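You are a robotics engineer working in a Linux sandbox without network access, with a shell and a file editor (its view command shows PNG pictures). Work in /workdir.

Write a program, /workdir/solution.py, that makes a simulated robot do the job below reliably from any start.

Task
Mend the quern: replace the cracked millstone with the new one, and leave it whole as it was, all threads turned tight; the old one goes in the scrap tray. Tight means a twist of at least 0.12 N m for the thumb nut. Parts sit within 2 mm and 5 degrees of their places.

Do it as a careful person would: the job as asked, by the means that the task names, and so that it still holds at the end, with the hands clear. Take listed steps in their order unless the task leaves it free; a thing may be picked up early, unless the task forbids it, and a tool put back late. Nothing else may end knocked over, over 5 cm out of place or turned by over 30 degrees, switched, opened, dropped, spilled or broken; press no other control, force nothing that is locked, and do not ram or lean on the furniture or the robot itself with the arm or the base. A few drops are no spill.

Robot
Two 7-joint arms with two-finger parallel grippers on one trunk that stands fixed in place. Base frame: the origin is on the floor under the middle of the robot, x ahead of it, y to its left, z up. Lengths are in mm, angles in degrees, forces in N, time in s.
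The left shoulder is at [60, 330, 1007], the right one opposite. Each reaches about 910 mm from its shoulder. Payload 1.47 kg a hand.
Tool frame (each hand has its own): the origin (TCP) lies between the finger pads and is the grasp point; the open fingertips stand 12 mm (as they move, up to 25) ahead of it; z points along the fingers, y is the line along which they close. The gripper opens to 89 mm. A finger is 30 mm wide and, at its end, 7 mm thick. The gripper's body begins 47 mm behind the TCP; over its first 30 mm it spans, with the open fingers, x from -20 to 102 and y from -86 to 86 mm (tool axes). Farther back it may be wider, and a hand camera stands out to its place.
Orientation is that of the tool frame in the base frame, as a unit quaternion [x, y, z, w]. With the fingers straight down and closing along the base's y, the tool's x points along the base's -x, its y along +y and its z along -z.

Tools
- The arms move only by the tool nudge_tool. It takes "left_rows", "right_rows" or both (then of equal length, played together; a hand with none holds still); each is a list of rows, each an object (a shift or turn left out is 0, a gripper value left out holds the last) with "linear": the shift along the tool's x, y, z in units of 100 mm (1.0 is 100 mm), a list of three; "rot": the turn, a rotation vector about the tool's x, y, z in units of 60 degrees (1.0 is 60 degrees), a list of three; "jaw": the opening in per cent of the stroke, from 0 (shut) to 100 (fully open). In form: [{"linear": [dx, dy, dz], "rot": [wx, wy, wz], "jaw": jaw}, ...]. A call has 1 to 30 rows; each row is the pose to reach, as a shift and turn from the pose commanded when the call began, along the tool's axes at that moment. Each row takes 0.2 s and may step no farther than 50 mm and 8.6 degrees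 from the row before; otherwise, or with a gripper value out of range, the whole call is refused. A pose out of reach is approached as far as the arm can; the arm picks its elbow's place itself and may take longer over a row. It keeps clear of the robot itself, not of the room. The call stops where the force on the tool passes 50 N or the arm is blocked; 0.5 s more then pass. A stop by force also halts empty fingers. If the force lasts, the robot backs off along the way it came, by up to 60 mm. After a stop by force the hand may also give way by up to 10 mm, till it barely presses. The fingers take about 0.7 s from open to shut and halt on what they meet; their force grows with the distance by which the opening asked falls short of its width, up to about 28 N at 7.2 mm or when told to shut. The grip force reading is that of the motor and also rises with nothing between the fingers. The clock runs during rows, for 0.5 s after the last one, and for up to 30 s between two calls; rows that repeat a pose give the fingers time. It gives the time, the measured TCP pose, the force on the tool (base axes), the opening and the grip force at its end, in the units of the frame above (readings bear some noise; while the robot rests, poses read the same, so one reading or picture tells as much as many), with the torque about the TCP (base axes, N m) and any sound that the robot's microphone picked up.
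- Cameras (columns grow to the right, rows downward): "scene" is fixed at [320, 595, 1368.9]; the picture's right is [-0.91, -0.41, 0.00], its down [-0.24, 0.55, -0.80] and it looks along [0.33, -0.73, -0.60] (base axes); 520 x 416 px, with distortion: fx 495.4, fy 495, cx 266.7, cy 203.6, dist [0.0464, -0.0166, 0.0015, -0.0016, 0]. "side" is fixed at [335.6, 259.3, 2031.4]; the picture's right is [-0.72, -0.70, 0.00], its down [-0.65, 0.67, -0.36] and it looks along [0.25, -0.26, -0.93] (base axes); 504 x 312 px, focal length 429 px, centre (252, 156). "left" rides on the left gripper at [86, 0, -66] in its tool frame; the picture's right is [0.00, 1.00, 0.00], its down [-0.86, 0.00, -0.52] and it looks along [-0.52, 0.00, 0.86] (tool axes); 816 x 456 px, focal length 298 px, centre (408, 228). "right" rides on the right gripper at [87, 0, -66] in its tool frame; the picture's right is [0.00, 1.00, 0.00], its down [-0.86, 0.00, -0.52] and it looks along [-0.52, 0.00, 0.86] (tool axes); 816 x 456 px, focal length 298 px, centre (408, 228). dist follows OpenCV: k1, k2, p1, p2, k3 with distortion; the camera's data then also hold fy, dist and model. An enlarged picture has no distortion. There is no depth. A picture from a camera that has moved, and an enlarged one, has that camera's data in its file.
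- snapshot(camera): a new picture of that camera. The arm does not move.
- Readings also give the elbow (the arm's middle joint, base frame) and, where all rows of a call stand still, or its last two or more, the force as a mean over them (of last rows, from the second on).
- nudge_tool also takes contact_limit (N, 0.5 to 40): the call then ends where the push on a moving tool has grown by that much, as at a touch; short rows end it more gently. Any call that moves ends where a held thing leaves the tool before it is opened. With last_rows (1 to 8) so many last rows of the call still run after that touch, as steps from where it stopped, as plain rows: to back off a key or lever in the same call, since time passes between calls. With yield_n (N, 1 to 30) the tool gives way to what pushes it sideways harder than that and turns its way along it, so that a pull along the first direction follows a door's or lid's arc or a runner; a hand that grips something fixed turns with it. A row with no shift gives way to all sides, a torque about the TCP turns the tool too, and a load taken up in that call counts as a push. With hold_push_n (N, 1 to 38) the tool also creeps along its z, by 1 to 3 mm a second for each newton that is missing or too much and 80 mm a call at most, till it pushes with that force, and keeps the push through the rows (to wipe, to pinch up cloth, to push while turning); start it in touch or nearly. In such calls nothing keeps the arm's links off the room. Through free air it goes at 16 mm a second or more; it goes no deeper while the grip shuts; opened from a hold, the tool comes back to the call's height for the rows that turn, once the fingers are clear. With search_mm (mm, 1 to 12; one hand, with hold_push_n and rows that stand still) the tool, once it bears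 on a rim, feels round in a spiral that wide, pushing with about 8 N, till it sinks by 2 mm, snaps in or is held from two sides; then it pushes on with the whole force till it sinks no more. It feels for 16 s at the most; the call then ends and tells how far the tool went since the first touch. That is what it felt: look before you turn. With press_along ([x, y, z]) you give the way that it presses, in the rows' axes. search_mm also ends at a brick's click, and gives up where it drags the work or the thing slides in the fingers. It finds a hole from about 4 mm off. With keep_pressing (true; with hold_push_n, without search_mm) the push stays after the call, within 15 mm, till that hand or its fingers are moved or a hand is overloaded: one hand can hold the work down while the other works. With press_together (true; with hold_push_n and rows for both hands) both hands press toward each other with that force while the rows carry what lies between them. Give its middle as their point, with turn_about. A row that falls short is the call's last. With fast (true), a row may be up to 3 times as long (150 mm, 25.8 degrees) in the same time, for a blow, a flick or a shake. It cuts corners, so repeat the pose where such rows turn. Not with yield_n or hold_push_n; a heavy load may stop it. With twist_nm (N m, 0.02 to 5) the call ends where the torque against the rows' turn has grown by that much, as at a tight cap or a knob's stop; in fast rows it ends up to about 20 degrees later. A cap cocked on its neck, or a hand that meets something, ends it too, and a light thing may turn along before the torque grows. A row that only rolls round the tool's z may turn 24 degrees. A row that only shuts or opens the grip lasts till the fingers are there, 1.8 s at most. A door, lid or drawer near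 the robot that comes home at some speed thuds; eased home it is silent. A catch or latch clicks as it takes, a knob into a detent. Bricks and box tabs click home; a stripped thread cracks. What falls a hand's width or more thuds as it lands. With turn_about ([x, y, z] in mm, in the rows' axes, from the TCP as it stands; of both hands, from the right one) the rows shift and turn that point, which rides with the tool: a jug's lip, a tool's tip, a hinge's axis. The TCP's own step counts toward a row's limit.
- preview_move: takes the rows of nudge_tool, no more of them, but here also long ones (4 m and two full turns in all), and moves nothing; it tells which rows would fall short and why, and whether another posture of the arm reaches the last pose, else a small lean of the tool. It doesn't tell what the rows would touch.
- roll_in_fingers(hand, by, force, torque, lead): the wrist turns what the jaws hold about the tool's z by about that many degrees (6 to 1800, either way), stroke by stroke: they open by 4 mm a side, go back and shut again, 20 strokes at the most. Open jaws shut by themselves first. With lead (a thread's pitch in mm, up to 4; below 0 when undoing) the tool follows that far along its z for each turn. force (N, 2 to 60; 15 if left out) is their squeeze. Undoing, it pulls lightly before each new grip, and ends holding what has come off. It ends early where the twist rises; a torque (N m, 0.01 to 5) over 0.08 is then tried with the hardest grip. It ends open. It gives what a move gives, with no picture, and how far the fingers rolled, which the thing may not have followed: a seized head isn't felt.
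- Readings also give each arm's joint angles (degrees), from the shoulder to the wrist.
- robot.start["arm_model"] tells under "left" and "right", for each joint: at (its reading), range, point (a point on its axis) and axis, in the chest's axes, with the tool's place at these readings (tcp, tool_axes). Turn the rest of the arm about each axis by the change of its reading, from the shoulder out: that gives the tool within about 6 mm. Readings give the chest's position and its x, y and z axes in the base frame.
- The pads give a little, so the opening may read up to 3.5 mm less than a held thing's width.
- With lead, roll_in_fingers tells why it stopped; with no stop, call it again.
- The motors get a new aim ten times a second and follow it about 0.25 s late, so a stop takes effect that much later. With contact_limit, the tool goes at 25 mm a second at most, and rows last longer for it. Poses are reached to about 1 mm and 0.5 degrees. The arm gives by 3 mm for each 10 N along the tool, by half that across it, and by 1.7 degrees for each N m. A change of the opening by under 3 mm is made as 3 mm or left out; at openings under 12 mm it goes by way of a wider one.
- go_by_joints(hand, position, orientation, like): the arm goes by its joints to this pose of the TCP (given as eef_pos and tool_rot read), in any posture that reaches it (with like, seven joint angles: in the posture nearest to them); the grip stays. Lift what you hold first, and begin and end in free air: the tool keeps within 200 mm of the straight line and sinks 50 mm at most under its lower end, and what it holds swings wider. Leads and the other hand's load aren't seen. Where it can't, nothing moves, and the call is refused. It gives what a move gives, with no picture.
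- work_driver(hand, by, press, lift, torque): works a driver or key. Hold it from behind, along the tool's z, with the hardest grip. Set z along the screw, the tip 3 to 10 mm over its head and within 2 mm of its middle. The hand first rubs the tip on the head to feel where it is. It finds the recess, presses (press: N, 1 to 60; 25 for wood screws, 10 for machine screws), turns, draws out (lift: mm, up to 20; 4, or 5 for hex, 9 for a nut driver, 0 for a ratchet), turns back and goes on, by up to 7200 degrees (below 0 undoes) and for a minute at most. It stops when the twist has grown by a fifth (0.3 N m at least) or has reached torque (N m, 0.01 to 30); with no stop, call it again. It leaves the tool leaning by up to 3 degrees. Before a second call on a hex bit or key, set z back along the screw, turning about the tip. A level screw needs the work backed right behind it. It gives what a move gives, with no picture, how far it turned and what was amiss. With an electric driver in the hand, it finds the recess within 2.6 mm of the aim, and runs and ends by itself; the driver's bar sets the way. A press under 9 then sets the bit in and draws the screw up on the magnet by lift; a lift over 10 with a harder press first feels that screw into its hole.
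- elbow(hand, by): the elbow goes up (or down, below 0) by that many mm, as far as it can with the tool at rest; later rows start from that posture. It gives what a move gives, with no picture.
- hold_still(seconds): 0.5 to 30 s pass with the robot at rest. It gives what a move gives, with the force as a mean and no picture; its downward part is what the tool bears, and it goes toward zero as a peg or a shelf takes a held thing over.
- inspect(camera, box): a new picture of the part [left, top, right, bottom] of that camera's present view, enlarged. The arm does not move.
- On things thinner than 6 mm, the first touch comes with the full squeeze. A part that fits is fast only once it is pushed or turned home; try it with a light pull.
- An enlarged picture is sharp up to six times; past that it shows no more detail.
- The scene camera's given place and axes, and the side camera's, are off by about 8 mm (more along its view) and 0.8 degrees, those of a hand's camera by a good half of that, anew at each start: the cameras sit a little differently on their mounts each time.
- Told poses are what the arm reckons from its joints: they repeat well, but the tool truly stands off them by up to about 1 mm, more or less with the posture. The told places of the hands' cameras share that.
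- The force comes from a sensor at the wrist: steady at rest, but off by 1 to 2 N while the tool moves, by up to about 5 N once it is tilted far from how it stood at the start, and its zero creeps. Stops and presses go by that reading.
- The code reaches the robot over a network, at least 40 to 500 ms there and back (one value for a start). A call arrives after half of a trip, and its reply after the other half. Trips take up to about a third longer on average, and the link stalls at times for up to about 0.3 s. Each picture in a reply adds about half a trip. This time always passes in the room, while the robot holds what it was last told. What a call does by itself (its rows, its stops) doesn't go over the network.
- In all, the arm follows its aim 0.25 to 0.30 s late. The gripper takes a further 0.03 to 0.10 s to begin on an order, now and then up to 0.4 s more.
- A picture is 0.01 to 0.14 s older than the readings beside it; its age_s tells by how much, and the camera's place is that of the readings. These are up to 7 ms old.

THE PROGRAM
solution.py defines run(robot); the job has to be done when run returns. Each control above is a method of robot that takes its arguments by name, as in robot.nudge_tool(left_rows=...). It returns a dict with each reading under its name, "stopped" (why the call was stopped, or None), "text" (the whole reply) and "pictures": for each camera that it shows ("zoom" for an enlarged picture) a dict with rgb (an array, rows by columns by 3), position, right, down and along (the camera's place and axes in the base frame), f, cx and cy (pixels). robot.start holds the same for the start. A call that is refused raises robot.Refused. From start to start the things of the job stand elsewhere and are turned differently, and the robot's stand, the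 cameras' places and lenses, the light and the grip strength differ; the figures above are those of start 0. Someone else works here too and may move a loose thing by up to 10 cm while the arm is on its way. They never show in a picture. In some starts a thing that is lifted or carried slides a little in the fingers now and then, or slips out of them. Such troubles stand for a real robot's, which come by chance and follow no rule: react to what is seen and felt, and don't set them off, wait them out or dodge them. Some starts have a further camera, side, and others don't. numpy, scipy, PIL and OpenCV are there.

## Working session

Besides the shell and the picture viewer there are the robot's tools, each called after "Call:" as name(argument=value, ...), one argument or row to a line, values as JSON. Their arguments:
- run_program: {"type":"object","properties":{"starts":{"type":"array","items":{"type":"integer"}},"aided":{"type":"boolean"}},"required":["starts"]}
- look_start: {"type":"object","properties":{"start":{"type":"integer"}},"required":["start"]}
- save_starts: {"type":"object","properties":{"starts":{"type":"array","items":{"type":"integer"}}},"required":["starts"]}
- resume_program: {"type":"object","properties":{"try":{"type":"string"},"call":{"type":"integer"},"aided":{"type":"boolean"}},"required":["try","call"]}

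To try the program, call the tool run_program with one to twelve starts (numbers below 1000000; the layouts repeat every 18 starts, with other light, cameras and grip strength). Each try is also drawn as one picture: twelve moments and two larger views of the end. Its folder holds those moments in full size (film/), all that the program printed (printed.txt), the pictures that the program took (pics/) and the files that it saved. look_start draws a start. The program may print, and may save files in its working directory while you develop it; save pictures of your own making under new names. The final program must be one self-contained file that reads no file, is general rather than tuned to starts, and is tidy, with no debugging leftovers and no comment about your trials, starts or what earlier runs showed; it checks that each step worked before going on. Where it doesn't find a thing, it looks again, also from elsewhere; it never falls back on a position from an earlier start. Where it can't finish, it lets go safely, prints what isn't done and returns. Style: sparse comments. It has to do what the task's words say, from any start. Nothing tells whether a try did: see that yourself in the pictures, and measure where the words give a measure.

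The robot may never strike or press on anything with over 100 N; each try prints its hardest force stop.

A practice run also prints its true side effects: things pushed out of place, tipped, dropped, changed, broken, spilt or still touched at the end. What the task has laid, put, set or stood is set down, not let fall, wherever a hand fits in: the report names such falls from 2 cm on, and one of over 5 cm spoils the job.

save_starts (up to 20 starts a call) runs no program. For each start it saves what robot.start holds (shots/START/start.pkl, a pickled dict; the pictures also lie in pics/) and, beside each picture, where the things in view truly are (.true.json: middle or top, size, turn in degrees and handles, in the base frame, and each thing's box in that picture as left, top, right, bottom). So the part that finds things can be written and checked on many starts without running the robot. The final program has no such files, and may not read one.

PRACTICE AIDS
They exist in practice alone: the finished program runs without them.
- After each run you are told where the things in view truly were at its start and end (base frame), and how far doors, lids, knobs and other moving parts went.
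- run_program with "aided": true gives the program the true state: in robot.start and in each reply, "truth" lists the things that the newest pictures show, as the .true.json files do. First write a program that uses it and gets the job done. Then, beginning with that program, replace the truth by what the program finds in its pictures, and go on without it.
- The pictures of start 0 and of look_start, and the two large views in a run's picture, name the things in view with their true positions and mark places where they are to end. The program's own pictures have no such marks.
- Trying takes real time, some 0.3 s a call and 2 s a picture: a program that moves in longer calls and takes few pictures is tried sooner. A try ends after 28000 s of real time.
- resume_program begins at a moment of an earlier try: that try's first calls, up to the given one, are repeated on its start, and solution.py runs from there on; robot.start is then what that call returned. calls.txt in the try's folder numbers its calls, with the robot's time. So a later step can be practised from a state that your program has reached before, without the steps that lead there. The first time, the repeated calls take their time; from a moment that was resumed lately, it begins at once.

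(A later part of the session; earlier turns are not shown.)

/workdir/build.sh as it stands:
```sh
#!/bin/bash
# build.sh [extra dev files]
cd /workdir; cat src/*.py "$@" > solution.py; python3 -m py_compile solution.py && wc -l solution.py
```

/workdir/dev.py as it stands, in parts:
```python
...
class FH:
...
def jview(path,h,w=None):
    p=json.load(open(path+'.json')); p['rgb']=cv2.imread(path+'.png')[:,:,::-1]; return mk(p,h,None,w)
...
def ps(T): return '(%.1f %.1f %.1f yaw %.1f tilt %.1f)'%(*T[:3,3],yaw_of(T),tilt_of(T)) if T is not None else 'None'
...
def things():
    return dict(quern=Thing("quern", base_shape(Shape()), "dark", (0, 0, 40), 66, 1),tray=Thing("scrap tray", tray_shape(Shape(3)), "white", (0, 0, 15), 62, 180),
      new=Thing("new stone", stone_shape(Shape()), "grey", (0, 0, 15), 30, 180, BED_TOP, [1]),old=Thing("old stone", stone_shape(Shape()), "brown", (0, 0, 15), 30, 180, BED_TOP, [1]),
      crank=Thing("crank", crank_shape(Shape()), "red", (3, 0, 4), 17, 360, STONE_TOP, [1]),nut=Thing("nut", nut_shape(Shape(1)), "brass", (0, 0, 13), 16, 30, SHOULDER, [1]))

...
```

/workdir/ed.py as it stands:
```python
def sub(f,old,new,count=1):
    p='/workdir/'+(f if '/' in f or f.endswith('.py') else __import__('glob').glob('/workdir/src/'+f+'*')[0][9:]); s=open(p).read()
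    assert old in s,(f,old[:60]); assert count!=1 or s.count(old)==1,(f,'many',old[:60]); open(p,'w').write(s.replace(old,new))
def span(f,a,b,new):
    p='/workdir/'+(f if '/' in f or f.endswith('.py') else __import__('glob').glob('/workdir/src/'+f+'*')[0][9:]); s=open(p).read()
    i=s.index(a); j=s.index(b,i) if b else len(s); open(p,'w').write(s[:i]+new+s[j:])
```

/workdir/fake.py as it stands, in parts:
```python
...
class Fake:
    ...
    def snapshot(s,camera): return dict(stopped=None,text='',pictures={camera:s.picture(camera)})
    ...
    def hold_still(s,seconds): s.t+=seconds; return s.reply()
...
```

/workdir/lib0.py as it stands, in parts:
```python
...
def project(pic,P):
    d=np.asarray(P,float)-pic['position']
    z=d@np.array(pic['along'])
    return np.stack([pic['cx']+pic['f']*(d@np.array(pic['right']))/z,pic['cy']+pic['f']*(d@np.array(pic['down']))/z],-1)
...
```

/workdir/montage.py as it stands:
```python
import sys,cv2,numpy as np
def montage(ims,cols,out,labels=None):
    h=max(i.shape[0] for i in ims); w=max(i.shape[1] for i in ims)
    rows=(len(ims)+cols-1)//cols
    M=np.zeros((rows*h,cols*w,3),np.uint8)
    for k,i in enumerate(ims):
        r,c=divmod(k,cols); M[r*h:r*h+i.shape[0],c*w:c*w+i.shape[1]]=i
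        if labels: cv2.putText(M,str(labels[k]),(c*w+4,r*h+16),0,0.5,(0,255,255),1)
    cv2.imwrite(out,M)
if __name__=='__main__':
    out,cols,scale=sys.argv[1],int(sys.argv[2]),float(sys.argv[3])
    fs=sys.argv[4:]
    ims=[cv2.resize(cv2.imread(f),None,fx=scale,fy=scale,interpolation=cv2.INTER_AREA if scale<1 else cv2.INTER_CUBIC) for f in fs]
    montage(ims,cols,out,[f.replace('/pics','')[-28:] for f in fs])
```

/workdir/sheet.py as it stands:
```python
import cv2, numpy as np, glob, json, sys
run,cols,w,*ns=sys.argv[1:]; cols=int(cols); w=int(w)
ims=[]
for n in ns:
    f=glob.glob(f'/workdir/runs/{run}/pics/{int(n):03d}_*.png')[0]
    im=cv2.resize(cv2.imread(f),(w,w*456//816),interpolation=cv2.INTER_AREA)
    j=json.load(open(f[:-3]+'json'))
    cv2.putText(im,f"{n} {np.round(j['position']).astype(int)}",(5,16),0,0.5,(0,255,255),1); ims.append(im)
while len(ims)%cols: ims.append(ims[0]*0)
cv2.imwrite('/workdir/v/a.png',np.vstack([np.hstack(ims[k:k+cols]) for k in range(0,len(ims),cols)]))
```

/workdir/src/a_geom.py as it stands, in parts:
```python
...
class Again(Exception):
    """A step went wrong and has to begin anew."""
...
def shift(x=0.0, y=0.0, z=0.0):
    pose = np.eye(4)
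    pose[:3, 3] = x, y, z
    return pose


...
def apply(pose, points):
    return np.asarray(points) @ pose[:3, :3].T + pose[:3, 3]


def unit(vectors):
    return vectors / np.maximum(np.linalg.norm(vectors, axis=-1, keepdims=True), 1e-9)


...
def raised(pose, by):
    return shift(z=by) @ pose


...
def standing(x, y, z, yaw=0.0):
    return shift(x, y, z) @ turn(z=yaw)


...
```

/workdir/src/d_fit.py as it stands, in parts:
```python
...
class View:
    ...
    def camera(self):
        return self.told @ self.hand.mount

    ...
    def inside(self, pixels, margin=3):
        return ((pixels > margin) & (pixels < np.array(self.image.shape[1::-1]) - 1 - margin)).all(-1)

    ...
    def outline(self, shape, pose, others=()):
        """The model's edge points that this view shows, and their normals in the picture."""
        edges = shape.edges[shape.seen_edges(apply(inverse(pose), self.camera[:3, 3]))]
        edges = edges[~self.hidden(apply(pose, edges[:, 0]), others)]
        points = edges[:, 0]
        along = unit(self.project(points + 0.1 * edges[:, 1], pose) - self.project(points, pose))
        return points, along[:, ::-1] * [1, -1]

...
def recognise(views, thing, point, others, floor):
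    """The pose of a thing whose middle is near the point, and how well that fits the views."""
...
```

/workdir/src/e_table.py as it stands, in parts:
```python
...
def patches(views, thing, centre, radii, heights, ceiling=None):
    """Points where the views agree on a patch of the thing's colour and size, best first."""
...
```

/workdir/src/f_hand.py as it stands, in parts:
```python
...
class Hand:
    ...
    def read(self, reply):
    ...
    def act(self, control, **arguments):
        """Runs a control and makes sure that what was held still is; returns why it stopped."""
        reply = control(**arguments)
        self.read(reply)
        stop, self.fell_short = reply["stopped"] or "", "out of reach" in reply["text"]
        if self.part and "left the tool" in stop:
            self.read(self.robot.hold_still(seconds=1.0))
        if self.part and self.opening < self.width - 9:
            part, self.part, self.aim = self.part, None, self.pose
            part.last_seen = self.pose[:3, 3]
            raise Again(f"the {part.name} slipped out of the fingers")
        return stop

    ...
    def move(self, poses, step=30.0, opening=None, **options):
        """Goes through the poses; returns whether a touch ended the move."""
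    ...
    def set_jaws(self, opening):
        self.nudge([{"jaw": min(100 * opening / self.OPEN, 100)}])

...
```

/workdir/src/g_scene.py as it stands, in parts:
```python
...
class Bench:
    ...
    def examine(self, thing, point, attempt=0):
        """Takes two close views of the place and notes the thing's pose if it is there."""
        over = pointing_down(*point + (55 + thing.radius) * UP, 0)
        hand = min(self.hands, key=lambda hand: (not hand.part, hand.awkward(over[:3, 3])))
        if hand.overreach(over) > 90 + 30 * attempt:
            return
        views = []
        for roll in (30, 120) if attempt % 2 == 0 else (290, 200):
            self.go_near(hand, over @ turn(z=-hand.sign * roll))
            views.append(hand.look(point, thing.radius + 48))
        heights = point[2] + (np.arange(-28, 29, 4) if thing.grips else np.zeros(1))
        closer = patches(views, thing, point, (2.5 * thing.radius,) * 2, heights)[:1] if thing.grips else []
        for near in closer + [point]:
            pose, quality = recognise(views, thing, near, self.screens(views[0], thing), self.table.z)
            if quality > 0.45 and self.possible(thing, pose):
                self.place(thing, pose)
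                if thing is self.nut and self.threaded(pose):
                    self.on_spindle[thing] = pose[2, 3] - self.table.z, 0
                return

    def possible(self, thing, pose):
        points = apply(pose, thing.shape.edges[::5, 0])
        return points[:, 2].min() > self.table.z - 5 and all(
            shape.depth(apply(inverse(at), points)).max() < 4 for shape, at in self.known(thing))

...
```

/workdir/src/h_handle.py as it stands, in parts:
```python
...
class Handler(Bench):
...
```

View /workdir/v/a.png

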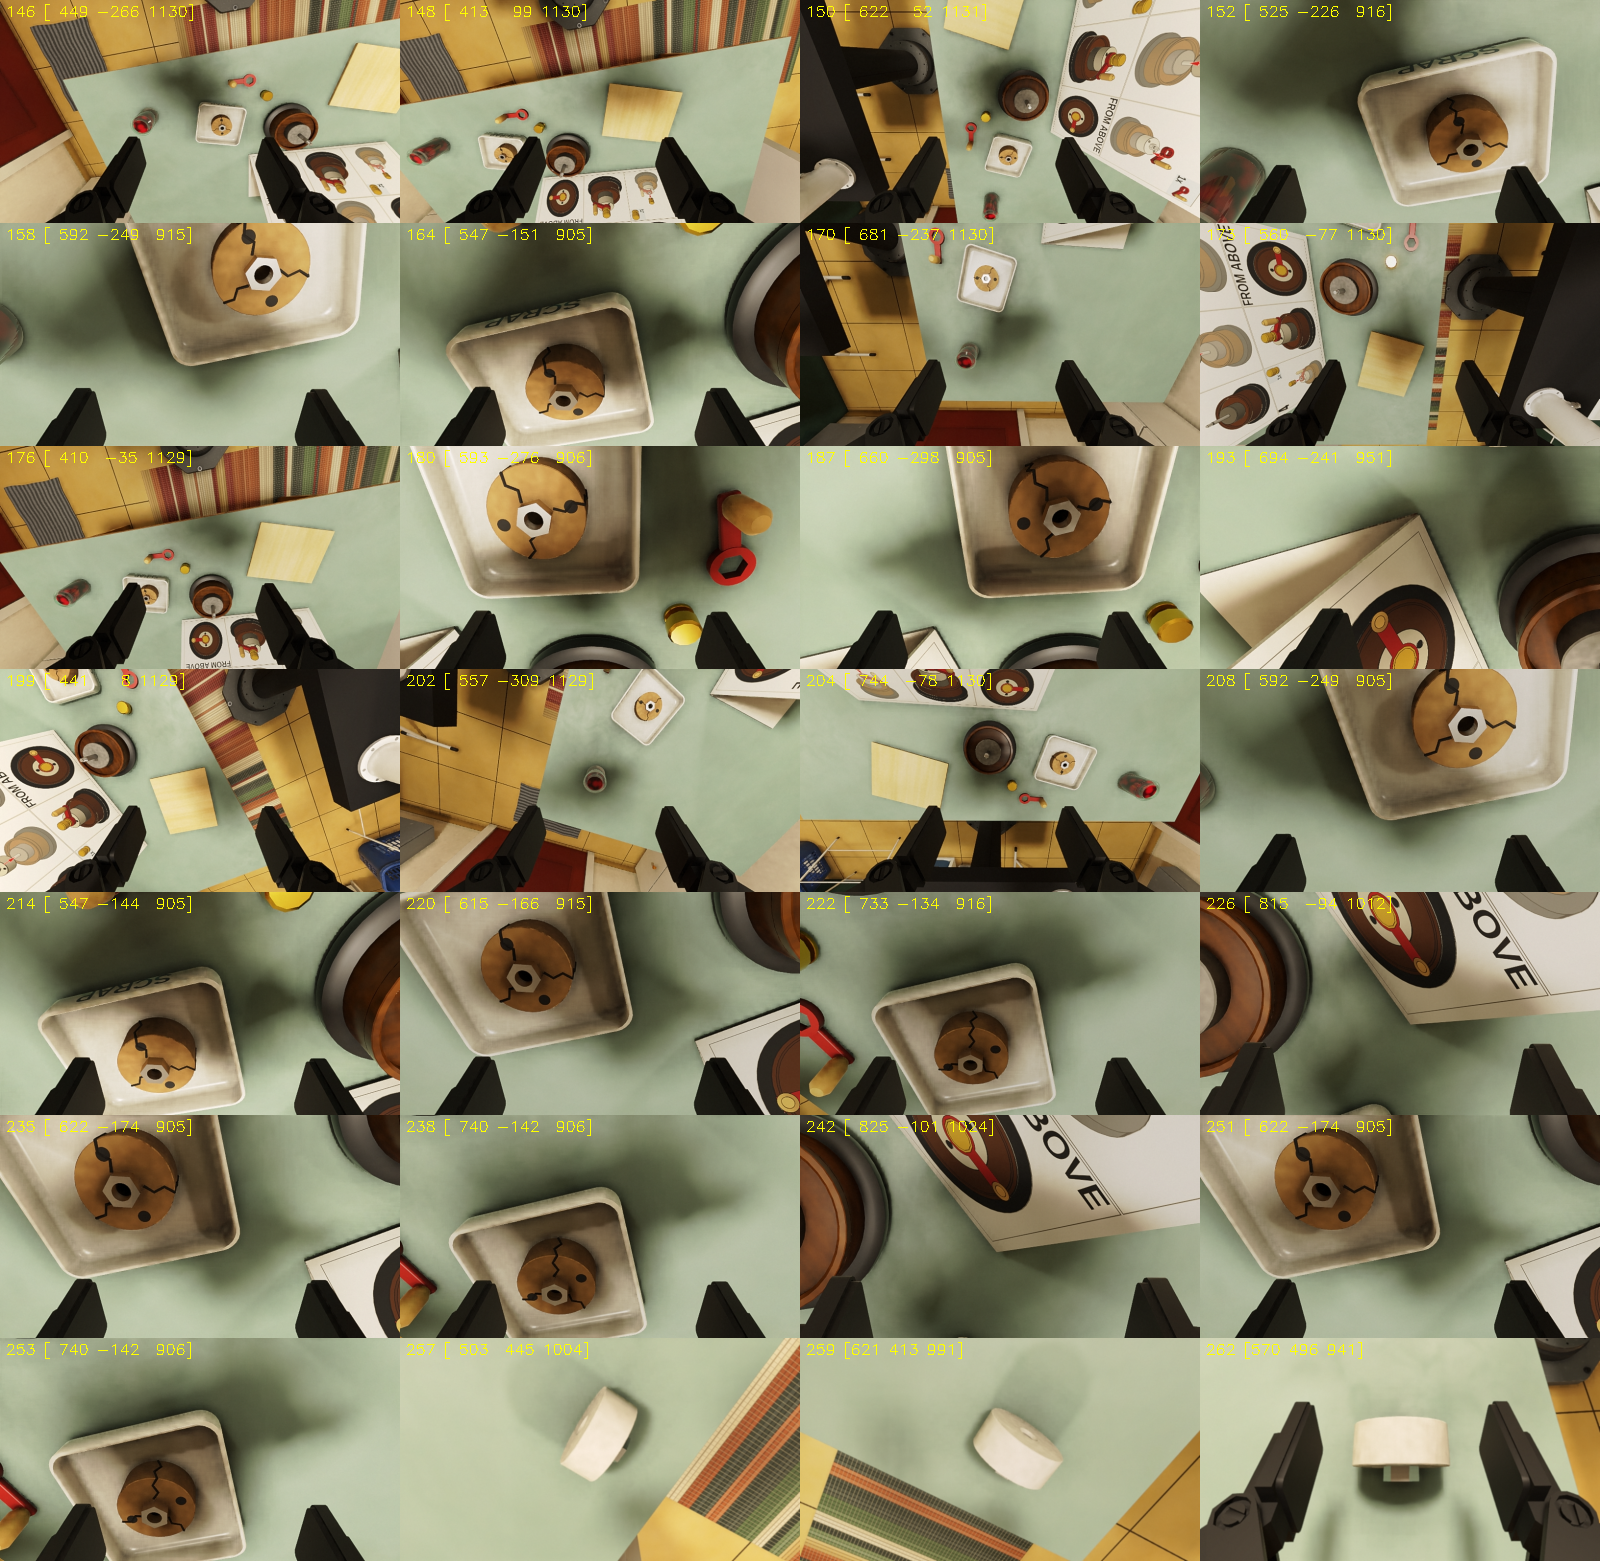

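```bash
cd /workdir && python3 sheet.py 026_start255 2 816 136 148 173 199 231 247; for n in 257 259 262; do cat runs/026_start255/pics/${n}_zoom.json; echo; done; sed -n 108,125p runs/026_start255/calls.txt | tr '\n' ';'
```

```text
{"position": [502.6, 444.6, 1004.3], "right": [-0.4985, 0.8669, 0.0021], "down": [0.7411, 0.4249, 0.5199], "along": [0.4498, 0.2607, -0.8543], "f": 745.4, "cx": 409.7, "cy": 380.8, "age_s": 0.108}
{"position": [621.0, 412.8, 990.8], "right": [-0.8655, -0.501, 0.0003], "down": [-0.4283, 0.7402, 0.5184], "along": [-0.26, 0.4485, -0.8551], "f": 711.5, "cx": 408.1, "cy": 358.7, "age_s": 0.081}
{"position": [569.5, 496.2, 941.2], "right": [-0.9986, 0.0541, -0.0024], "down": [0.0504, 0.9128, -0.4053], "along": [-0.0197, -0.4049, -0.9142], "f": 563.1, "cx": 404.8, "cy": 41.5, "age_s": 0.103}
108 434.3 s nudge_tool;109 434.5 s preview_move;110 439.1 s nudge_tool;111 439.1 s inspect;112 440.3 s nudge_tool;113 443.9 s nudge_tool;114 445.6 s nudge_tool;115 445.7 s preview_move;116 447.4 s nudge_tool;117 448.9 s hold_still;118 453.3 s nudge_tool;119 456.6 s nudge_tool;120 456.6 s snapshot;121 460.3 s nudge_tool;122 460.3 s snapshot;123 464.0 s nudge_tool;124 464.0 s snapshot;125 468.3 s nudge_tool;
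```

View /workdir/v/a.png

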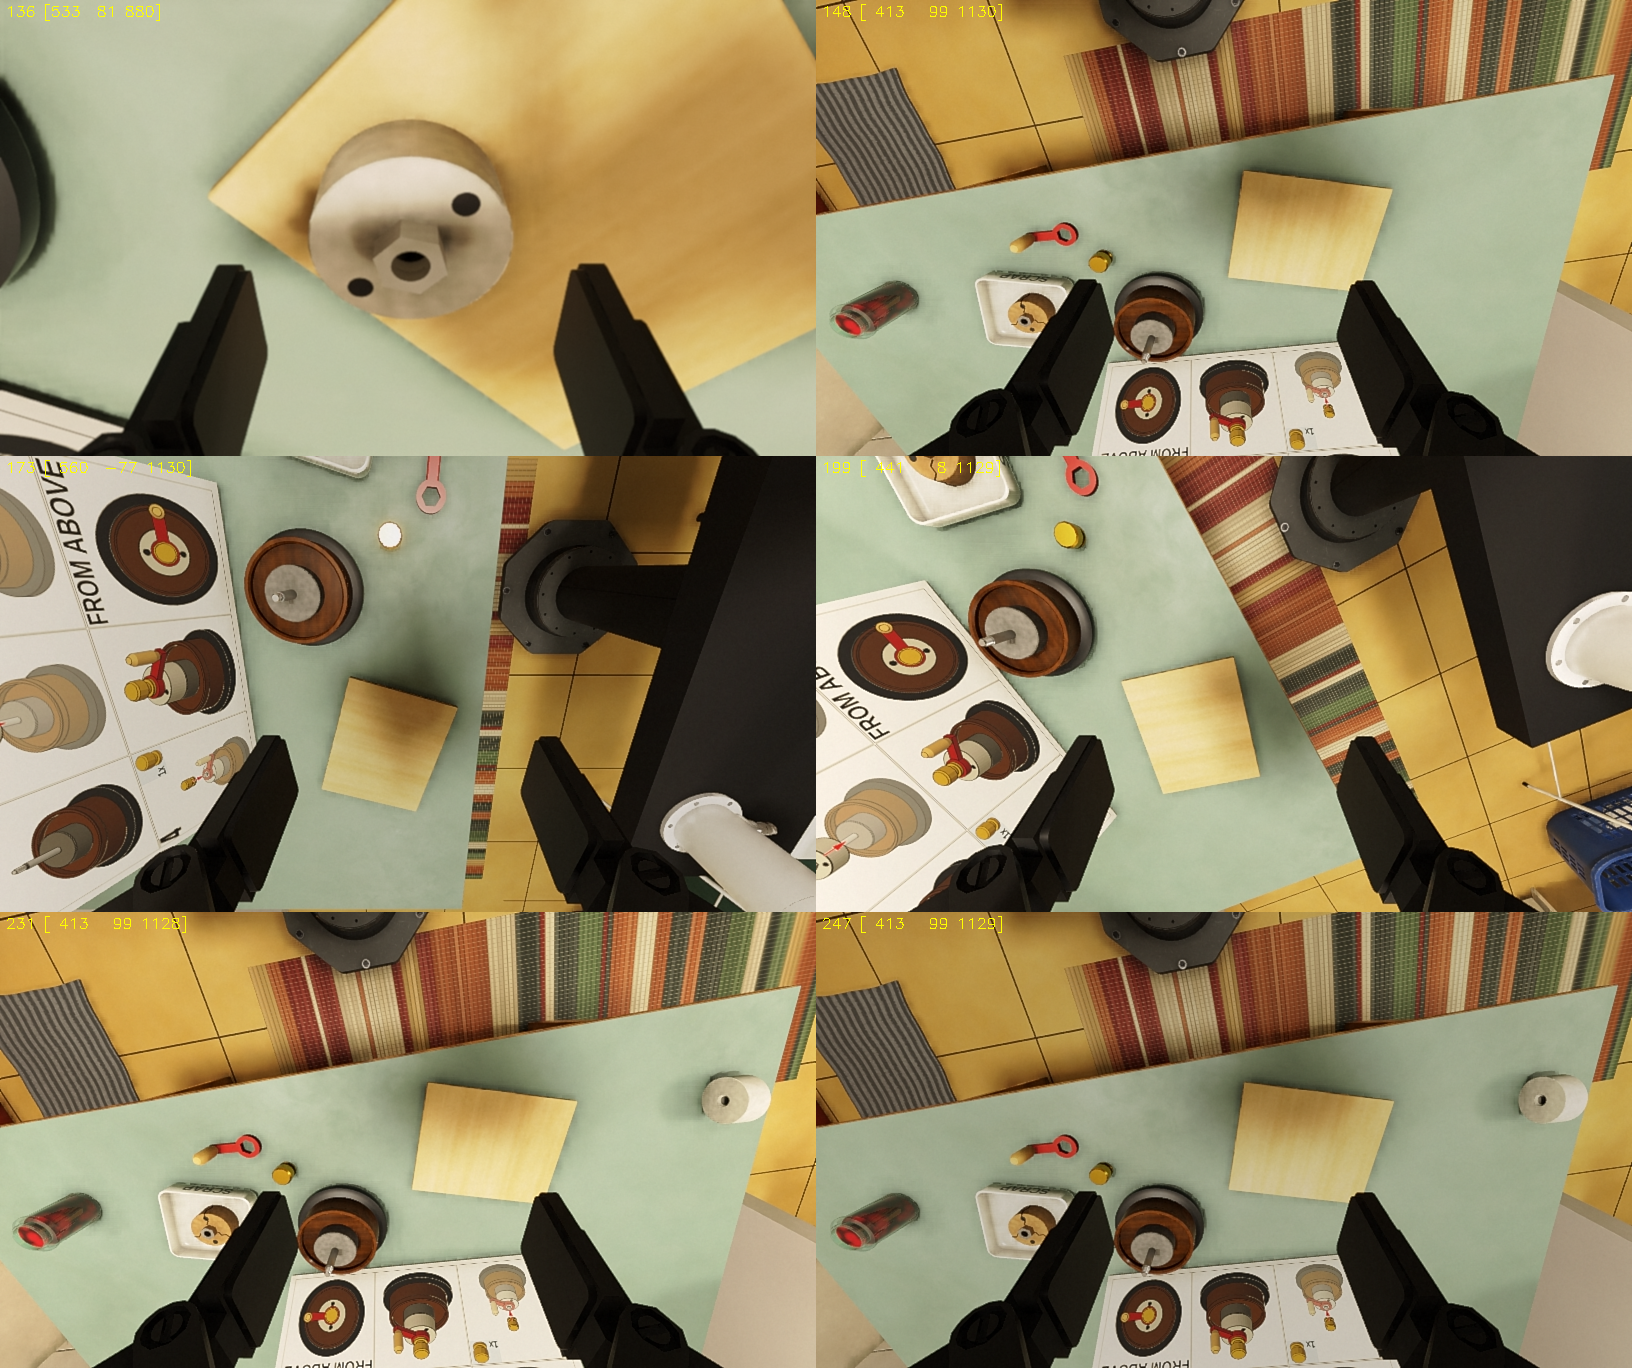

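```bash
cd /workdir && cp solution.py final_026.py && cat > /tmp/exp1.py <<'EOF'
def run(robot):
    for side in ("left", "right"):
        print(side, robot.start[side + "_eef_pos"], robot.start[side + "_gripper_width"], robot.start[side + "_force"])
    r = robot.snapshot(camera="left")
    for t in r.get("truth"):
        if "new" in t["name"]:
            print(t)
EOF
cp /tmp/exp1.py solution.py; cat dev.py | head -60; cat mkres.py; grep -h -B3 "slipped out" runs/01[2-6]_*/log.txt | grep -o "w[0-9.]* F" | tr '\n' ' '
```

```text
import pickle,glob,json,time,sys
def load(*parts):
    g={}
    for f in sorted(glob.glob('/workdir/src/*.py')):
        if not parts or f.split('/')[-1][0] in parts: exec(compile(open(f).read(),f,'exec'),g)
    return g
G=load()
globals().update({k:v for k,v in G.items() if not k.startswith('__')})
from montage import montage
REL=np.eye(4); REL[:3]=np.array([[0,1,0],[-.8552,0,-.5182],[-.5182,0,.8552],[86,0,-66]]).T
class FH:
    def __init__(s,m=np.zeros(6),w=88.7,tint=(-.08,-.17,5.18)): s.mount=shift(*m[:3])@turn(*m[3:]); s.camera=REL; s.part=None; s.opening=w; s.table_tint=np.array(tint)
def mk(pic,h,T=None,w=None):
    if T is not None: h.camera=inverse(T)@camera_pose(pic)
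    if w is not None: h.opening=w
    v=View(pic,h); v.rgb=np.ascontiguousarray(pic['rgb']); return v
def qT(p,q):
    T=np.eye(4); T[:3,:3]=Rotation.from_quat(q).as_matrix(); T[:3,3]=p; return T
def pview(path,h):
    d=pickle.load(open(path,'rb')); v=mk(d['pic'],h,qT(d['p'],d['q']),d['w']); v.truth=d.get('truth'); return v
def jview(path,h,w=None):
    p=json.load(open(path+'.json')); p['rgb']=cv2.imread(path+'.png')[:,:,::-1]; return mk(p,h,None,w)
def draw(view,items,others=(),scale=1,im=None):
    im=cv2.resize(view.rgb[:,:,::-1],None,fx=scale,fy=scale,interpolation=cv2.INTER_CUBIC) if im is None else im
    for shape,pose in items:
        pts,n=view.outline(shape,pose,others)
        for u in view.project(pts,pose): cv2.circle(im,tuple(np.round(((u+.5)*scale-.5)*16).astype(int)),14,(255,255,0),-1,cv2.LINE_AA,4)
    return im
def ps(T): return '(%.1f %.1f %.1f yaw %.1f tilt %.1f)'%(*T[:3,3],yaw_of(T),tilt_of(T)) if T is not None else 'None'
def ms(h): return np.r_[h.mount[:3,3],rotation_vector(h.mount)].round(2)
SHOTS=list(range(18))+list(range(100,118))
def start_views(s):
    d=pickle.load(open(f'/workdir/shots/{s}/start.pkl','rb')); vs=[]
    for c in('left','right'):
        h=FH(); v=mk(d['pictures'][c],h,qT(d[c+'_eef_pos'],d[c+'_tool_rot']),d[c+'_gripper_width']); h.table_tint=table_tint(v,740); vs.append(v)
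    t={}
    for k in(s%18,s):
        for c in('scene','left','right'): t.update({x['name']:x for x in json.load(open(f'/workdir/shots/{k}/pics/000_{c}.true.json'))['things']})
    return vs,t
def things():
    return dict(quern=Thing("quern", base_shape(Shape()), "dark", (0, 0, 40), 66, 1),tray=Thing("scrap tray", tray_shape(Shape(3)), "white", (0, 0, 15), 62, 180),
      new=Thing("new stone", stone_shape(Shape()), "grey", (0, 0, 15), 30, 180, BED_TOP, [1]),old=Thing("old stone", stone_shape(Shape()), "brown", (0, 0, 15), 30, 180, BED_TOP, [1]),
      crank=Thing("crank", crank_shape(Shape()), "red", (3, 0, 4), 17, 360, STONE_TOP, [1]),nut=Thing("nut", nut_shape(Shape(1)), "brass", (0, 0, 13), 16, 30, SHOULDER, [1]))

import zlib
def rview(run,n):
    d=pickle.load(open(sorted(glob.glob(f'/workdir/runs/{run}*/view_{n:03d}.pkl'),key=len)[0],'rb'))
    h=FH(); h.mount,h.camera,h.opening,h.table_tint,h.grip,h.side=d['mount'],d['camera'],d['opening'],d['tint'],d['grip'],d['side']; h.part=None
    pic=dict(d['pic'],rgb=cv2.imdecode(d['png'],1)[:,:,::-1]); v=mk(pic,h); v.truth=d['truth']; v.partname=d['part']; return v
def sheet(ims,cols,out,scale=1):
    ims=[cv2.resize(i,None,fx=scale,fy=scale,interpolation=cv2.INTER_AREA) if scale!=1 else i for i in ims]
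    H=max(i.shape[0] for i in ims); W=max(i.shape[1] for i in ims); rows=-(-len(ims)//cols)
    S=np.zeros((H*rows,W*cols,3),np.uint8)
    for k,i in enumerate(ims): S[k//cols*H:k//cols*H+i.shape[0],k%cols*W:k%cols*W+i.shape[1]]=i if i.ndim==3 else i[...,None]
    cv2.imwrite(out,S)
def label(im,t): cv2.putText(im,str(t),(5,28),0,0.9,(0,0,255),2); return im
PAL=dict(table=(0,160,0),board=(0,200,255),grey=(128,128,128),white=(255,255,255),dark=(120,0,120),brown=(30,70,130),brass=(0,255,255),red=(0,0,255))
def classes(v):
    im=np.zeros(v.rgb.shape,np.uint8)
    for c,p in PAL.items(): im[v.coloured(c)]=p
# mkres.py state-glob lost,parts first_step n_steps [extra dev files] : solution.py that goes on from a dumped state
import sys,glob,base64,pickle,subprocess,zlib
path,lost,first,count,*extra=sys.argv[1:]
blob=open(glob.glob(path)[0],'rb').read()
subprocess.run(['./build.sh','devsrc/debug.py',*extra])
open('solution.py','a').write('''

def _run(robot):
    import base64, zlib
    st = pickle.loads(zlib.decompress(base64.b64decode(%r)))
    hands = {}
    for d in st['hands']:
        h = Hand.__new__(Hand); h.__dict__.update(d); h.robot, h.part = robot, None; h.read(robot.start); h.aim = h.pose; hands[h.side] = h
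    g = globals(); real = g['Hand']; g['Hand'] = lambda robot, side: hands[side]
    m = Mender(robot); g['Hand'] = real
    m.table = Table(st['z']); m.table.__dict__.update(st['table']); m.__dict__.update({k: v for k, v in st['extra'].items() if k != 'robot'})
    m.on_spindle = {t: st['on'][t.name] for t in m.things if t.name in st['on']}
    for t in m.things: t.pose = st['poses'][t.name]
    for name in %r.split(','):
        if name: m.place(getattr(m, name), None); m.on_spindle.pop(getattr(m, name), None)
    steps = [(m.take_off_nut, m.nut), (m.take_off_crank, m.crank), (m.scrap_old_stone, m.old), (m.fit_new_stone, m.new), (m.fit_crank, m.crank), (m.screw_on_nut, m.nut), (m.scrap_old_stone, m.old)]
    try:
        for step in steps[%s:][:%s]:
            m.carry_out(*step); print('Done', step[0].__name__)
    except Exception as e: print('Stopped', repr(e))
    m.clear_off()
'''%(base64.b64encode(blob).decode(),lost,first,count))
w33.8 F w27.4 F w27.4 F w32.9 F w32.9 F w34.0 F w34.0 F w55.9 F w55.9 F w55.9 F w55.9 F w28.1 F w27.5 F w27.5 F w28.1 F w56.2 F w56.2 F w26.9 F w26.9 F w27.2 F w26.8 F w58.0 F w58.0 F w56.0 F w56.0 F w34.0 F w34.0 F w27.3 F w27.3 F w34.0 F w34.0 F w58.0 F w27.5 F w34.0 F w34.0 F w58.0 F w58.0 F w26.9 F w28.1 F w28.1 F w58.0 F w58.0 F w59.6 F w55.9 F w55.9 F w34.0 F w34.0 F w55.9 F w55.9 F w28.1 F w28.1 F w26.9 F w26.9 F w34.0 F w26.8 F w27.5 F w56.1 F w34.0 F 
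```

Call:
resume_program(
  try="026_start255",
  call=117,
  aided=true,
)

```text
start 255: the program ran to its end; ended at 449 s after 1 calls; force stops 0; side effects: quern stone is still touched; picture: runs/027_start255/film.png
truly, at the start (base frame, mm): spice quern middle [682.0, -50.0, 794.0], turned -94.0 degrees; new millstone middle [610.0, 122.0, 764.0], turned 74.0 degrees; quern crank middle [681.0, -72.0, 851.0], turned -94.0 degrees; thumb nut middle [682.0, -50.0, 851.0], turned -94.0 degrees; cracked millstone middle [682.0, -50.0, 822.0], turned -94.0 degrees; quern scrap top [645.0, -244.0, 744.0], turned -106.0 degrees; quern parts board middle [593.0, 183.0, 744.0], turned -107.0 degrees; scrap tray middle [645.0, -244.0, 753.0], turned -106.0 degrees; cherry jar middle [590.0, -440.0, 777.0], turned -103.0 degrees
truly, at the end (base frame, mm): spice quern middle [682.0, -50.0, 794.0], turned -94.0 degrees; new millstone middle [610.0, 123.0, 764.0], turned 74.0 degrees; quern crank middle [533.0, -172.0, 761.0], turned -94.0 degrees; thumb nut middle [581.0, -110.0, 752.0], turned 58.0 degrees; cracked millstone middle [647.0, -240.0, 760.0], turned -94.0 degrees; quern scrap top [645.0, -244.0, 744.0], turned -106.0 degrees; quern parts board middle [593.0, 183.0, 744.0], turned -107.0 degrees; cherry jar middle [590.0, -440.0, 777.0], turned -103.0 degrees; quern leaflet middle [879.0, 41.0, 873.0], turned -93.0 degrees; scrap tray middle [645.0, -244.0, 753.0], turned -106.0 degrees
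left [609.9, 123.2, 801.2] 19.8 [-1.1, 0.4, 0.5]
right [570.1, -500.5, 1030.0] 88.3 [0.0, -0.3, -0.1]
{'name': 'new millstone', 'centre': [610.0, 123.0, 764.0], 'size': [58.0, 58.0, 32.0], 'yaw': 74.0, 'tilt': 0, 'foot_top_z': [748.0, 780.0]}
```

```bash
cd /workdir && grep -h "set_jaws(.*, 0)" runs/016_*/log.txt | grep -o " w[0-9.]* " | sort | uniq -c | sort -k2 | head -8; python3 - <<'EOF'
from ed import *
sub('f', '''        if self.part and "left the tool" in stop:
            self.read(self.robot.hold_still(seconds=1.0))
        if self.part and self.opening < self.width - 9:
            part, self.part, self.aim = self.part, None, self.pose
            part.last_seen = self.pose[:3, 3]
            raise Again(f"the {part.name} slipped out of the fingers")
''', '''        if self.part and ("left the tool" in stop or self.opening < self.width - 9):
            self.read(self.robot.hold_still(seconds=1.0))
        if self.part and self.opening < self.width - 9:
            part, self.aim, self.sure = self.part, self.pose, False
            if self.opening > 3:    # still caught by a narrower piece, such as a stone's boss
                self.grip, self.width = shift(z=22) @ self.grip, self.opening
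                raise Again(f"the {part.name} slid down in the fingers")
            self.part, part.last_seen = None, self.pose[:3, 3]
            raise Again(f"the {part.name} slipped out of the fingers")
''')
EOF
cat > /tmp/fp.py <<'EOF'
import sys; sys.path.insert(0,'/workdir')
from dev import *
T=things(); h=FH()
others=[(T['quern'].shape,standing(682,-50,740)),(T['tray'].shape,standing(645,-244,740,-106)),(T['old'].shape,standing(647,-240,744,-94))]
for a,b in ((220,222),(235,238),(251,253)):
    vs=[jview(f'/workdir/runs/026_start255/pics/{n}_zoom',FH()) for n in (a,b)]
    # where the two central rays meet
    A=np.zeros((3,3)); B=np.zeros(3)
    for v in vs:
        d=unit(v.camera[:3,:3]@np.r_[(np.array([408,228])-v.centre)/v.f,1]); P=np.eye(3)-np.outer(d,d); A+=P; B+=P@v.camera[:3,3]
    p=np.linalg.solve(A,B); print('point',p.round())
    cl=patches(vs,T['new'],p,(75,75),p[2]+np.arange(-28,29,4))[:1]
    for near in cl+[p]:
        pose,q=recognise(vs,T['new'],near,others,740)
        print('  ',near.round(),ps(pose),round(q,2),[len(v.outline(T['new'].shape,pose,others)[0]) for v in vs])
EOF
python3 /tmp/fp.py
```

```text
      8  w0.0 
      1  w16.4 
      1  w26.6 
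      1  w26.8 
      1  w27.2 
      1  w27.3 
      1  w27.5 
      1  w27.6 
point [ 690. -209.  759.]
   [ 765. -134.  775.] (780.2 -122.8 784.4 yaw -83.2 tilt 89.9) 0.44 [141, 0]
   [ 690. -209.  759.] (681.2 -218.0 755.5 yaw -86.9 tilt 109.0) 0.3 [171, 190]
point [ 698. -217.  749.]
   [ 773. -142.  769.] (783.5 -129.6 772.1 yaw -95.4 tilt 92.2) 0.39 [206, 0]
   [ 698. -217.  749.] (690.0 -219.9 739.3 yaw -18.1 tilt 91.0) 0.45 [79, 280]
point [ 697. -217.  749.]
   [ 772. -142.  769.] (777.7 -135.8 775.5 yaw 84.2 tilt 88.1) 0.4 [168, 0]
   [ 697. -217.  749.] (689.6 -220.2 738.5 yaw -17.5 tilt 90.9) 0.47 [73, 298]
```

```bash
cd /workdir && python3 - <<'EOF'
from ed import *
sub('g', '''            if quality > 0.45 and self.possible(thing, pose):
''', '''            in_both = all(view.inside(view.project(apply(pose, thing.middle))) for view in views)
            if quality > (0.45 if in_both else 0.58) and self.possible(thing, pose):
''')
EOF
for s in 248 252; do ls runs/026_start$s/pics | grep png | sed -n 5,36p | tr '\n' ' '; echo; done; python3 sheet.py 026_start248 5 326 $(ls runs/026_start248/pics | grep png | sed -n 15,34p | cut -c1-3)
```

```text
004_zoom.png 006_zoom.png 010_zoom.png 013_zoom.png 016_zoom.png 027_zoom.png 031_zoom.png 034_zoom.png 037_zoom.png 040_zoom.png 046_right.png 048_right.png 051_right.png 053_zoom.png 056_zoom.png 060_zoom.png 062_zoom.png 066_zoom.png 068_zoom.png 071_zoom.png 073_zoom.png 076_right.png 079_right.png 083_right.png 089_zoom.png 091_zoom.png 096_zoom.png 104_zoom.png 112_zoom.png 120_zoom.png 128_zoom.png 136_zoom.png 
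007_zoom.png 009_zoom.png 012_zoom.png 015_zoom.png 018_zoom.png 029_zoom.png 032_zoom.png 035_zoom.png 038_zoom.png 041_zoom.png 047_right.png 049_right.png 052_right.png 054_zoom.png 057_zoom.png 061_zoom.png 063_zoom.png 066_zoom.png 068_zoom.png 072_right.png 075_right.png 079_right.png 084_zoom.png 086_zoom.png 091_zoom.png 099_zoom.png 107_zoom.png 115_zoom.png 123_zoom.png 131_zoom.png 138_zoom.png 146_zoom.png 
```

View /workdir/v/a.png

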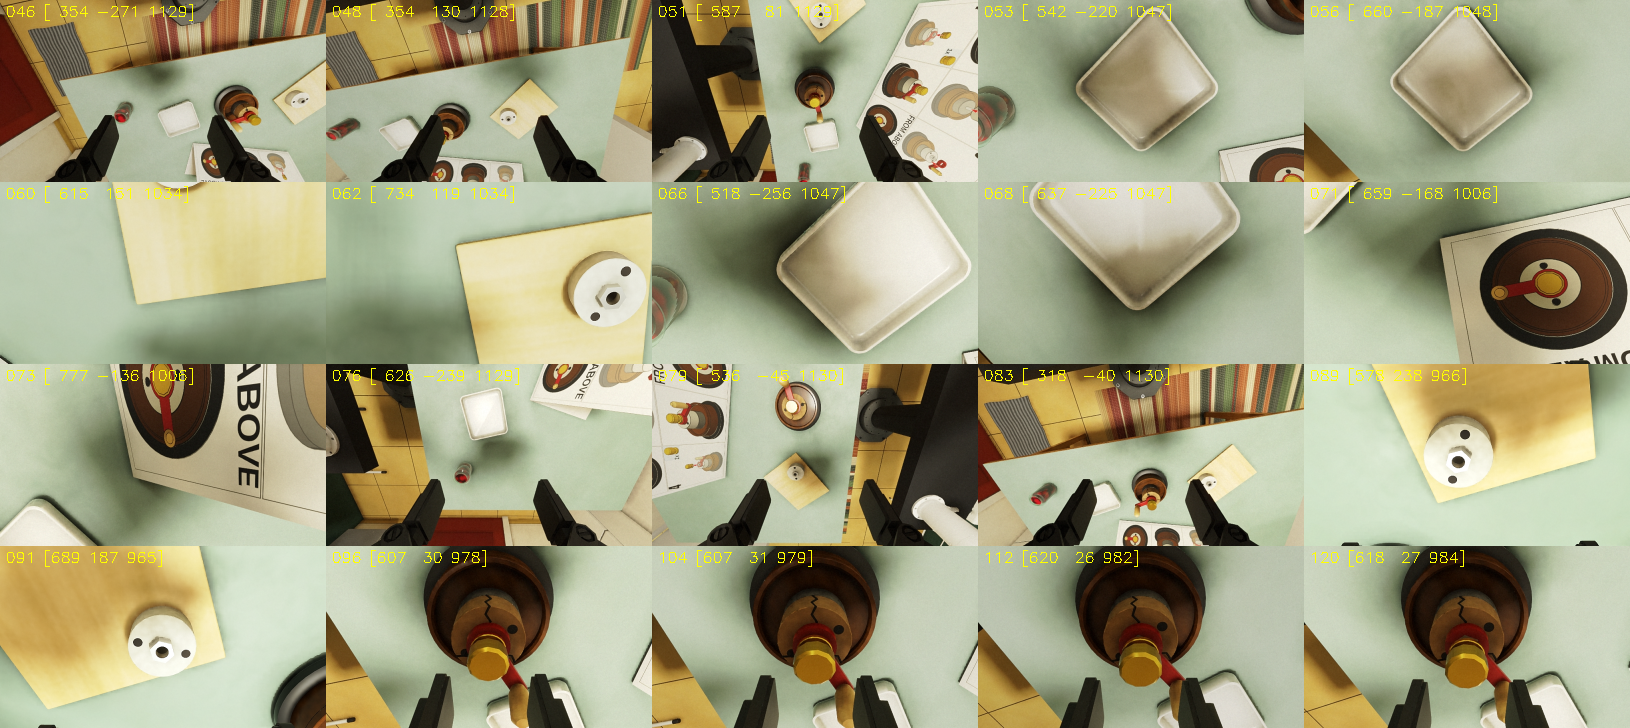

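```bash
cd /workdir && cat > devsrc/boss.py <<'EOF'


_take, _seen = Handler.take, {}


def _boss_take(self, hand, part, grip):
    _seen[part.name] = _seen.get(part.name, 0) + 1
    width = hand.opening
    stone = part in (self.new, self.old) and _seen[part.name] == 1
    crank = part is self.crank and _seen[part.name] == 2
    if stone or crank:
        print("PRACTICE: regrip of", part.name)
        hand.set_jaws(width + 14)
        start = hand.pose
        hand.aim = start
        hand.move([raised(start, 26)] if stone else [shift(*part.pose[:3, 0] * 33) @ raised(start, 1)], 5)
        hand.set_jaws(0)
    _take(self, hand, part, grip)
    hand.width = width


Handler.take = _boss_take
EOF
./build.sh devsrc/debug.py devsrc/boss.py; tail -30 devsrc/debug.py | head -30
```

```text
1722 solution.py
    return _carry_out(self, step, *a)
Mender.carry_out = carry_out

class Tap:
    def __init__(self, robot):
        self._r, self.start, self.Refused = robot, robot.start, robot.Refused
        self.note(robot.start)
    def note(self, reply):
        LAST.update({k: v for k, v in reply.items() if k != 'pictures'})
        CLOCK[0] = reply.get('time_s', CLOCK[0])
        for t in reply.get('truth') or []:
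            if 'centre' in t: TRUTH[t['name']] = '@%.0f %s foot %s y%s t%s' % (CLOCK[0], t['centre'], t['foot_top_z'][0], t['yaw'], t['tilt'])
    def __getattr__(self, name):
        fn = getattr(self._r, name)
        def call(**k):
            reply = fn(**k); NCALL[0] += 1
            self.note(reply)
            if reply.get('stopped'): log('  stop:', reply['stopped'][:110])
            for line in reply['text'].split('\n'):
                if any(w in line for w in ('sound', 'heard', 'microphone', 'fingers rolled', 'short', 'reach')) and 'every row' not in line: log('  ', name, line[:230])
            return reply
        return call

_run = run
def run(robot):
    try:
        _run(Tap(robot))
    except Exception:
        log(traceback.format_exc()); print(traceback.format_exc()[-900:])
    log('END cpu %.0f rss %d' % (time.process_time(), __import__('resource').getrusage(0).ru_maxrss / 1024))
```

Call:
run_program(
  starts=[21,27,40],
  aided=true,
)

```text
start 21: the program ran to its end; ended at 913 s after 269 calls; force stops 0; side effects: none; picture: runs/028_start21/film.png
truly, at the start (base frame, mm): spice quern middle [682.0, -50.0, 794.0], turned -94.0 degrees; new millstone middle [610.0, 123.0, 764.0], turned 74.0 degrees; quern crank middle [681.0, -72.0, 851.0], turned -94.0 degrees; thumb nut middle [682.0, -50.0, 851.0], turned -94.0 degrees; cracked millstone middle [682.0, -50.0, 822.0], turned -94.0 degrees; quern scrap top [645.0, -244.0, 744.0], turned -106.0 degrees; quern parts board middle [593.0, 183.0, 744.0], turned -107.0 degrees
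truly, at the end (base frame, mm): spice quern middle [682.0, -50.0, 794.0], turned -94.0 degrees; new millstone middle [682.0, -49.0, 822.0], turned 85.0 degrees; quern crank middle [680.0, -71.0, 851.0], turned -95.0 degrees; thumb nut middle [682.0, -50.0, 851.0], turned -156.0 degrees; cracked millstone middle [645.0, -240.0, 760.0], turned -94.0 degrees; quern scrap top [645.0, -244.0, 744.0], turned -106.0 degrees; cherry jar middle [590.0, -440.0, 777.0], turned -103.0 degrees; quern parts board middle [593.0, 182.0, 744.0], turned -107.0 degrees; scrap tray middle [645.0, -244.0, 753.0], turned -106.0 degrees
Done: take off the thumb nut.
Done: take off the crank.
PRACTICE: regrip of cracked stone
Trying again: the cracked stone slid down in the fingers.
Done: put the cracked stone in the scrap tray.
PRACTICE: regrip of new stone
Trying again: the new stone slid down in the fingers.
Done: fit the new stone.
Trying again: the crank isn't where it was.
PRACTICE: regrip of crank
Trying again: the crank slid down in the fingers.
Done: fit the crank.
Done: screw the thumb nut tight.
Done: see that the cracked stone is still in the tray.

start 27: the program ran to its end; ended at 498 s after 172 calls; force stops 0; side effects: none; picture: runs/028_start27/film.png
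truly, at the start (base frame, mm): spice quern middle [514.0, -41.0, 794.0], turned -97.0 degrees; new millstone middle [662.0, 156.0, 764.0], turned 162.0 degrees; quern crank middle [512.0, -63.0, 851.0], turned -97.0 degrees; thumb nut middle [514.0, -41.0, 851.0], turned -97.0 degrees; cracked millstone middle [514.0, -41.0, 822.0], turned -97.0 degrees; quern scrap top [534.0, -221.0, 744.0], turned -67.0 degrees; scrap tray middle [534.0, -221.0, 753.0], turned -67.0 degrees; cherry jar middle [490.0, -440.0, 777.0], turned -103.0 degrees; quern parts board middle [606.0, 195.0, 744.0], turned -88.0 degrees
truly, at the end (base frame, mm): spice quern middle [514.0, -41.0, 794.0], turned -97.0 degrees; new millstone middle [662.0, 156.0, 764.0], turned 162.0 degrees; quern crank middle [512.0, -63.0, 851.0], turned -97.0 degrees; thumb nut middle [514.0, -41.0, 859.0], turned -8.0 degrees; cracked millstone middle [515.0, -41.0, 822.0], turned -97.0 degrees; quern scrap top [534.0, -221.0, 744.0], turned -67.0 degrees; cherry jar middle [490.0, -440.0, 777.0], turned -103.0 degrees; scrap tray middle [534.0, -221.0, 753.0], turned -67.0 degrees; quern parts board middle [606.0, 195.0, 744.0], turned -88.0 degrees
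Trying again: the thumb nut doesn't come free.
Trying again: the thumb nut doesn't come free.
Trying again: the thumb nut doesn't come free.
Trying again: the thumb nut doesn't come free.
Trying again: the thumb nut doesn't come free.
Trying again: the thumb nut doesn't come free.
Trying again: the thumb nut doesn't come free.
Trying again: the thumb nut doesn't come free.
Trying again: the thumb nut doesn't come free.
Trying again: the thumb nut doesn't come free.
Stopped: too many things went wrong. Not done: take off the thumb nut; take off the crank; put the cracked stone in the scrap tray; fit the new stone; fit the crank; screw the thumb nut tight; see that the cracked stone is still in the tray.

start 40: the program ran to its end; ended at 1031 s after 283 calls; force stops 0; side effects: none; picture: runs/028_start40/film.png
truly, at the start (base frame, mm): spice quern middle [581.0, -29.0, 794.0], turned -92.0 degrees; new millstone middle [609.0, 235.0, 764.0], turned 58.0 degrees; quern crank middle [580.0, -50.0, 851.0], turned -92.0 degrees; thumb nut middle [581.0, -29.0, 851.0], turned -92.0 degrees; cracked millstone middle [581.0, -29.0, 822.0], turned -92.0 degrees; quern scrap top [597.0, -218.0, 744.0], turned -87.0 degrees; quern parts board middle [608.0, 198.0, 744.0], turned -103.0 degrees; scrap tray middle [597.0, -218.0, 753.0], turned -87.0 degrees
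truly, at the end (base frame, mm): spice quern middle [581.0, -29.0, 794.0], turned -92.0 degrees; new millstone middle [580.0, -29.0, 822.0], turned 87.0 degrees; quern crank middle [579.0, -50.0, 851.0], turned -92.0 degrees; thumb nut middle [581.0, -29.0, 851.0], turned 1.0 degrees; cracked millstone middle [596.0, -214.0, 760.0], turned -93.0 degrees; quern scrap top [597.0, -218.0, 744.0], turned -87.0 degrees; cherry jar middle [540.0, -440.0, 777.0], turned -103.0 degrees; scrap tray middle [597.0, -218.0, 753.0], turned -87.0 degrees; quern parts board middle [608.0, 198.0, 744.0], turned -103.0 degrees
Done: take off the thumb nut.
Done: take off the crank.
PRACTICE: regrip of cracked stone
Trying again: the cracked stone slid down in the fingers.
Done: put the cracked stone in the scrap tray.
PRACTICE: regrip of new stone
Trying again: the new stone slid down in the fingers.
Done: fit the new stone.
PRACTICE: regrip of crank
Trying again: the crank slid down in the fingers.
Trying again: the crank isn't where it was.
Done: fit the crank.
Done: screw the thumb nut tight.
Done: see that the cracked stone is still in the tray.
```

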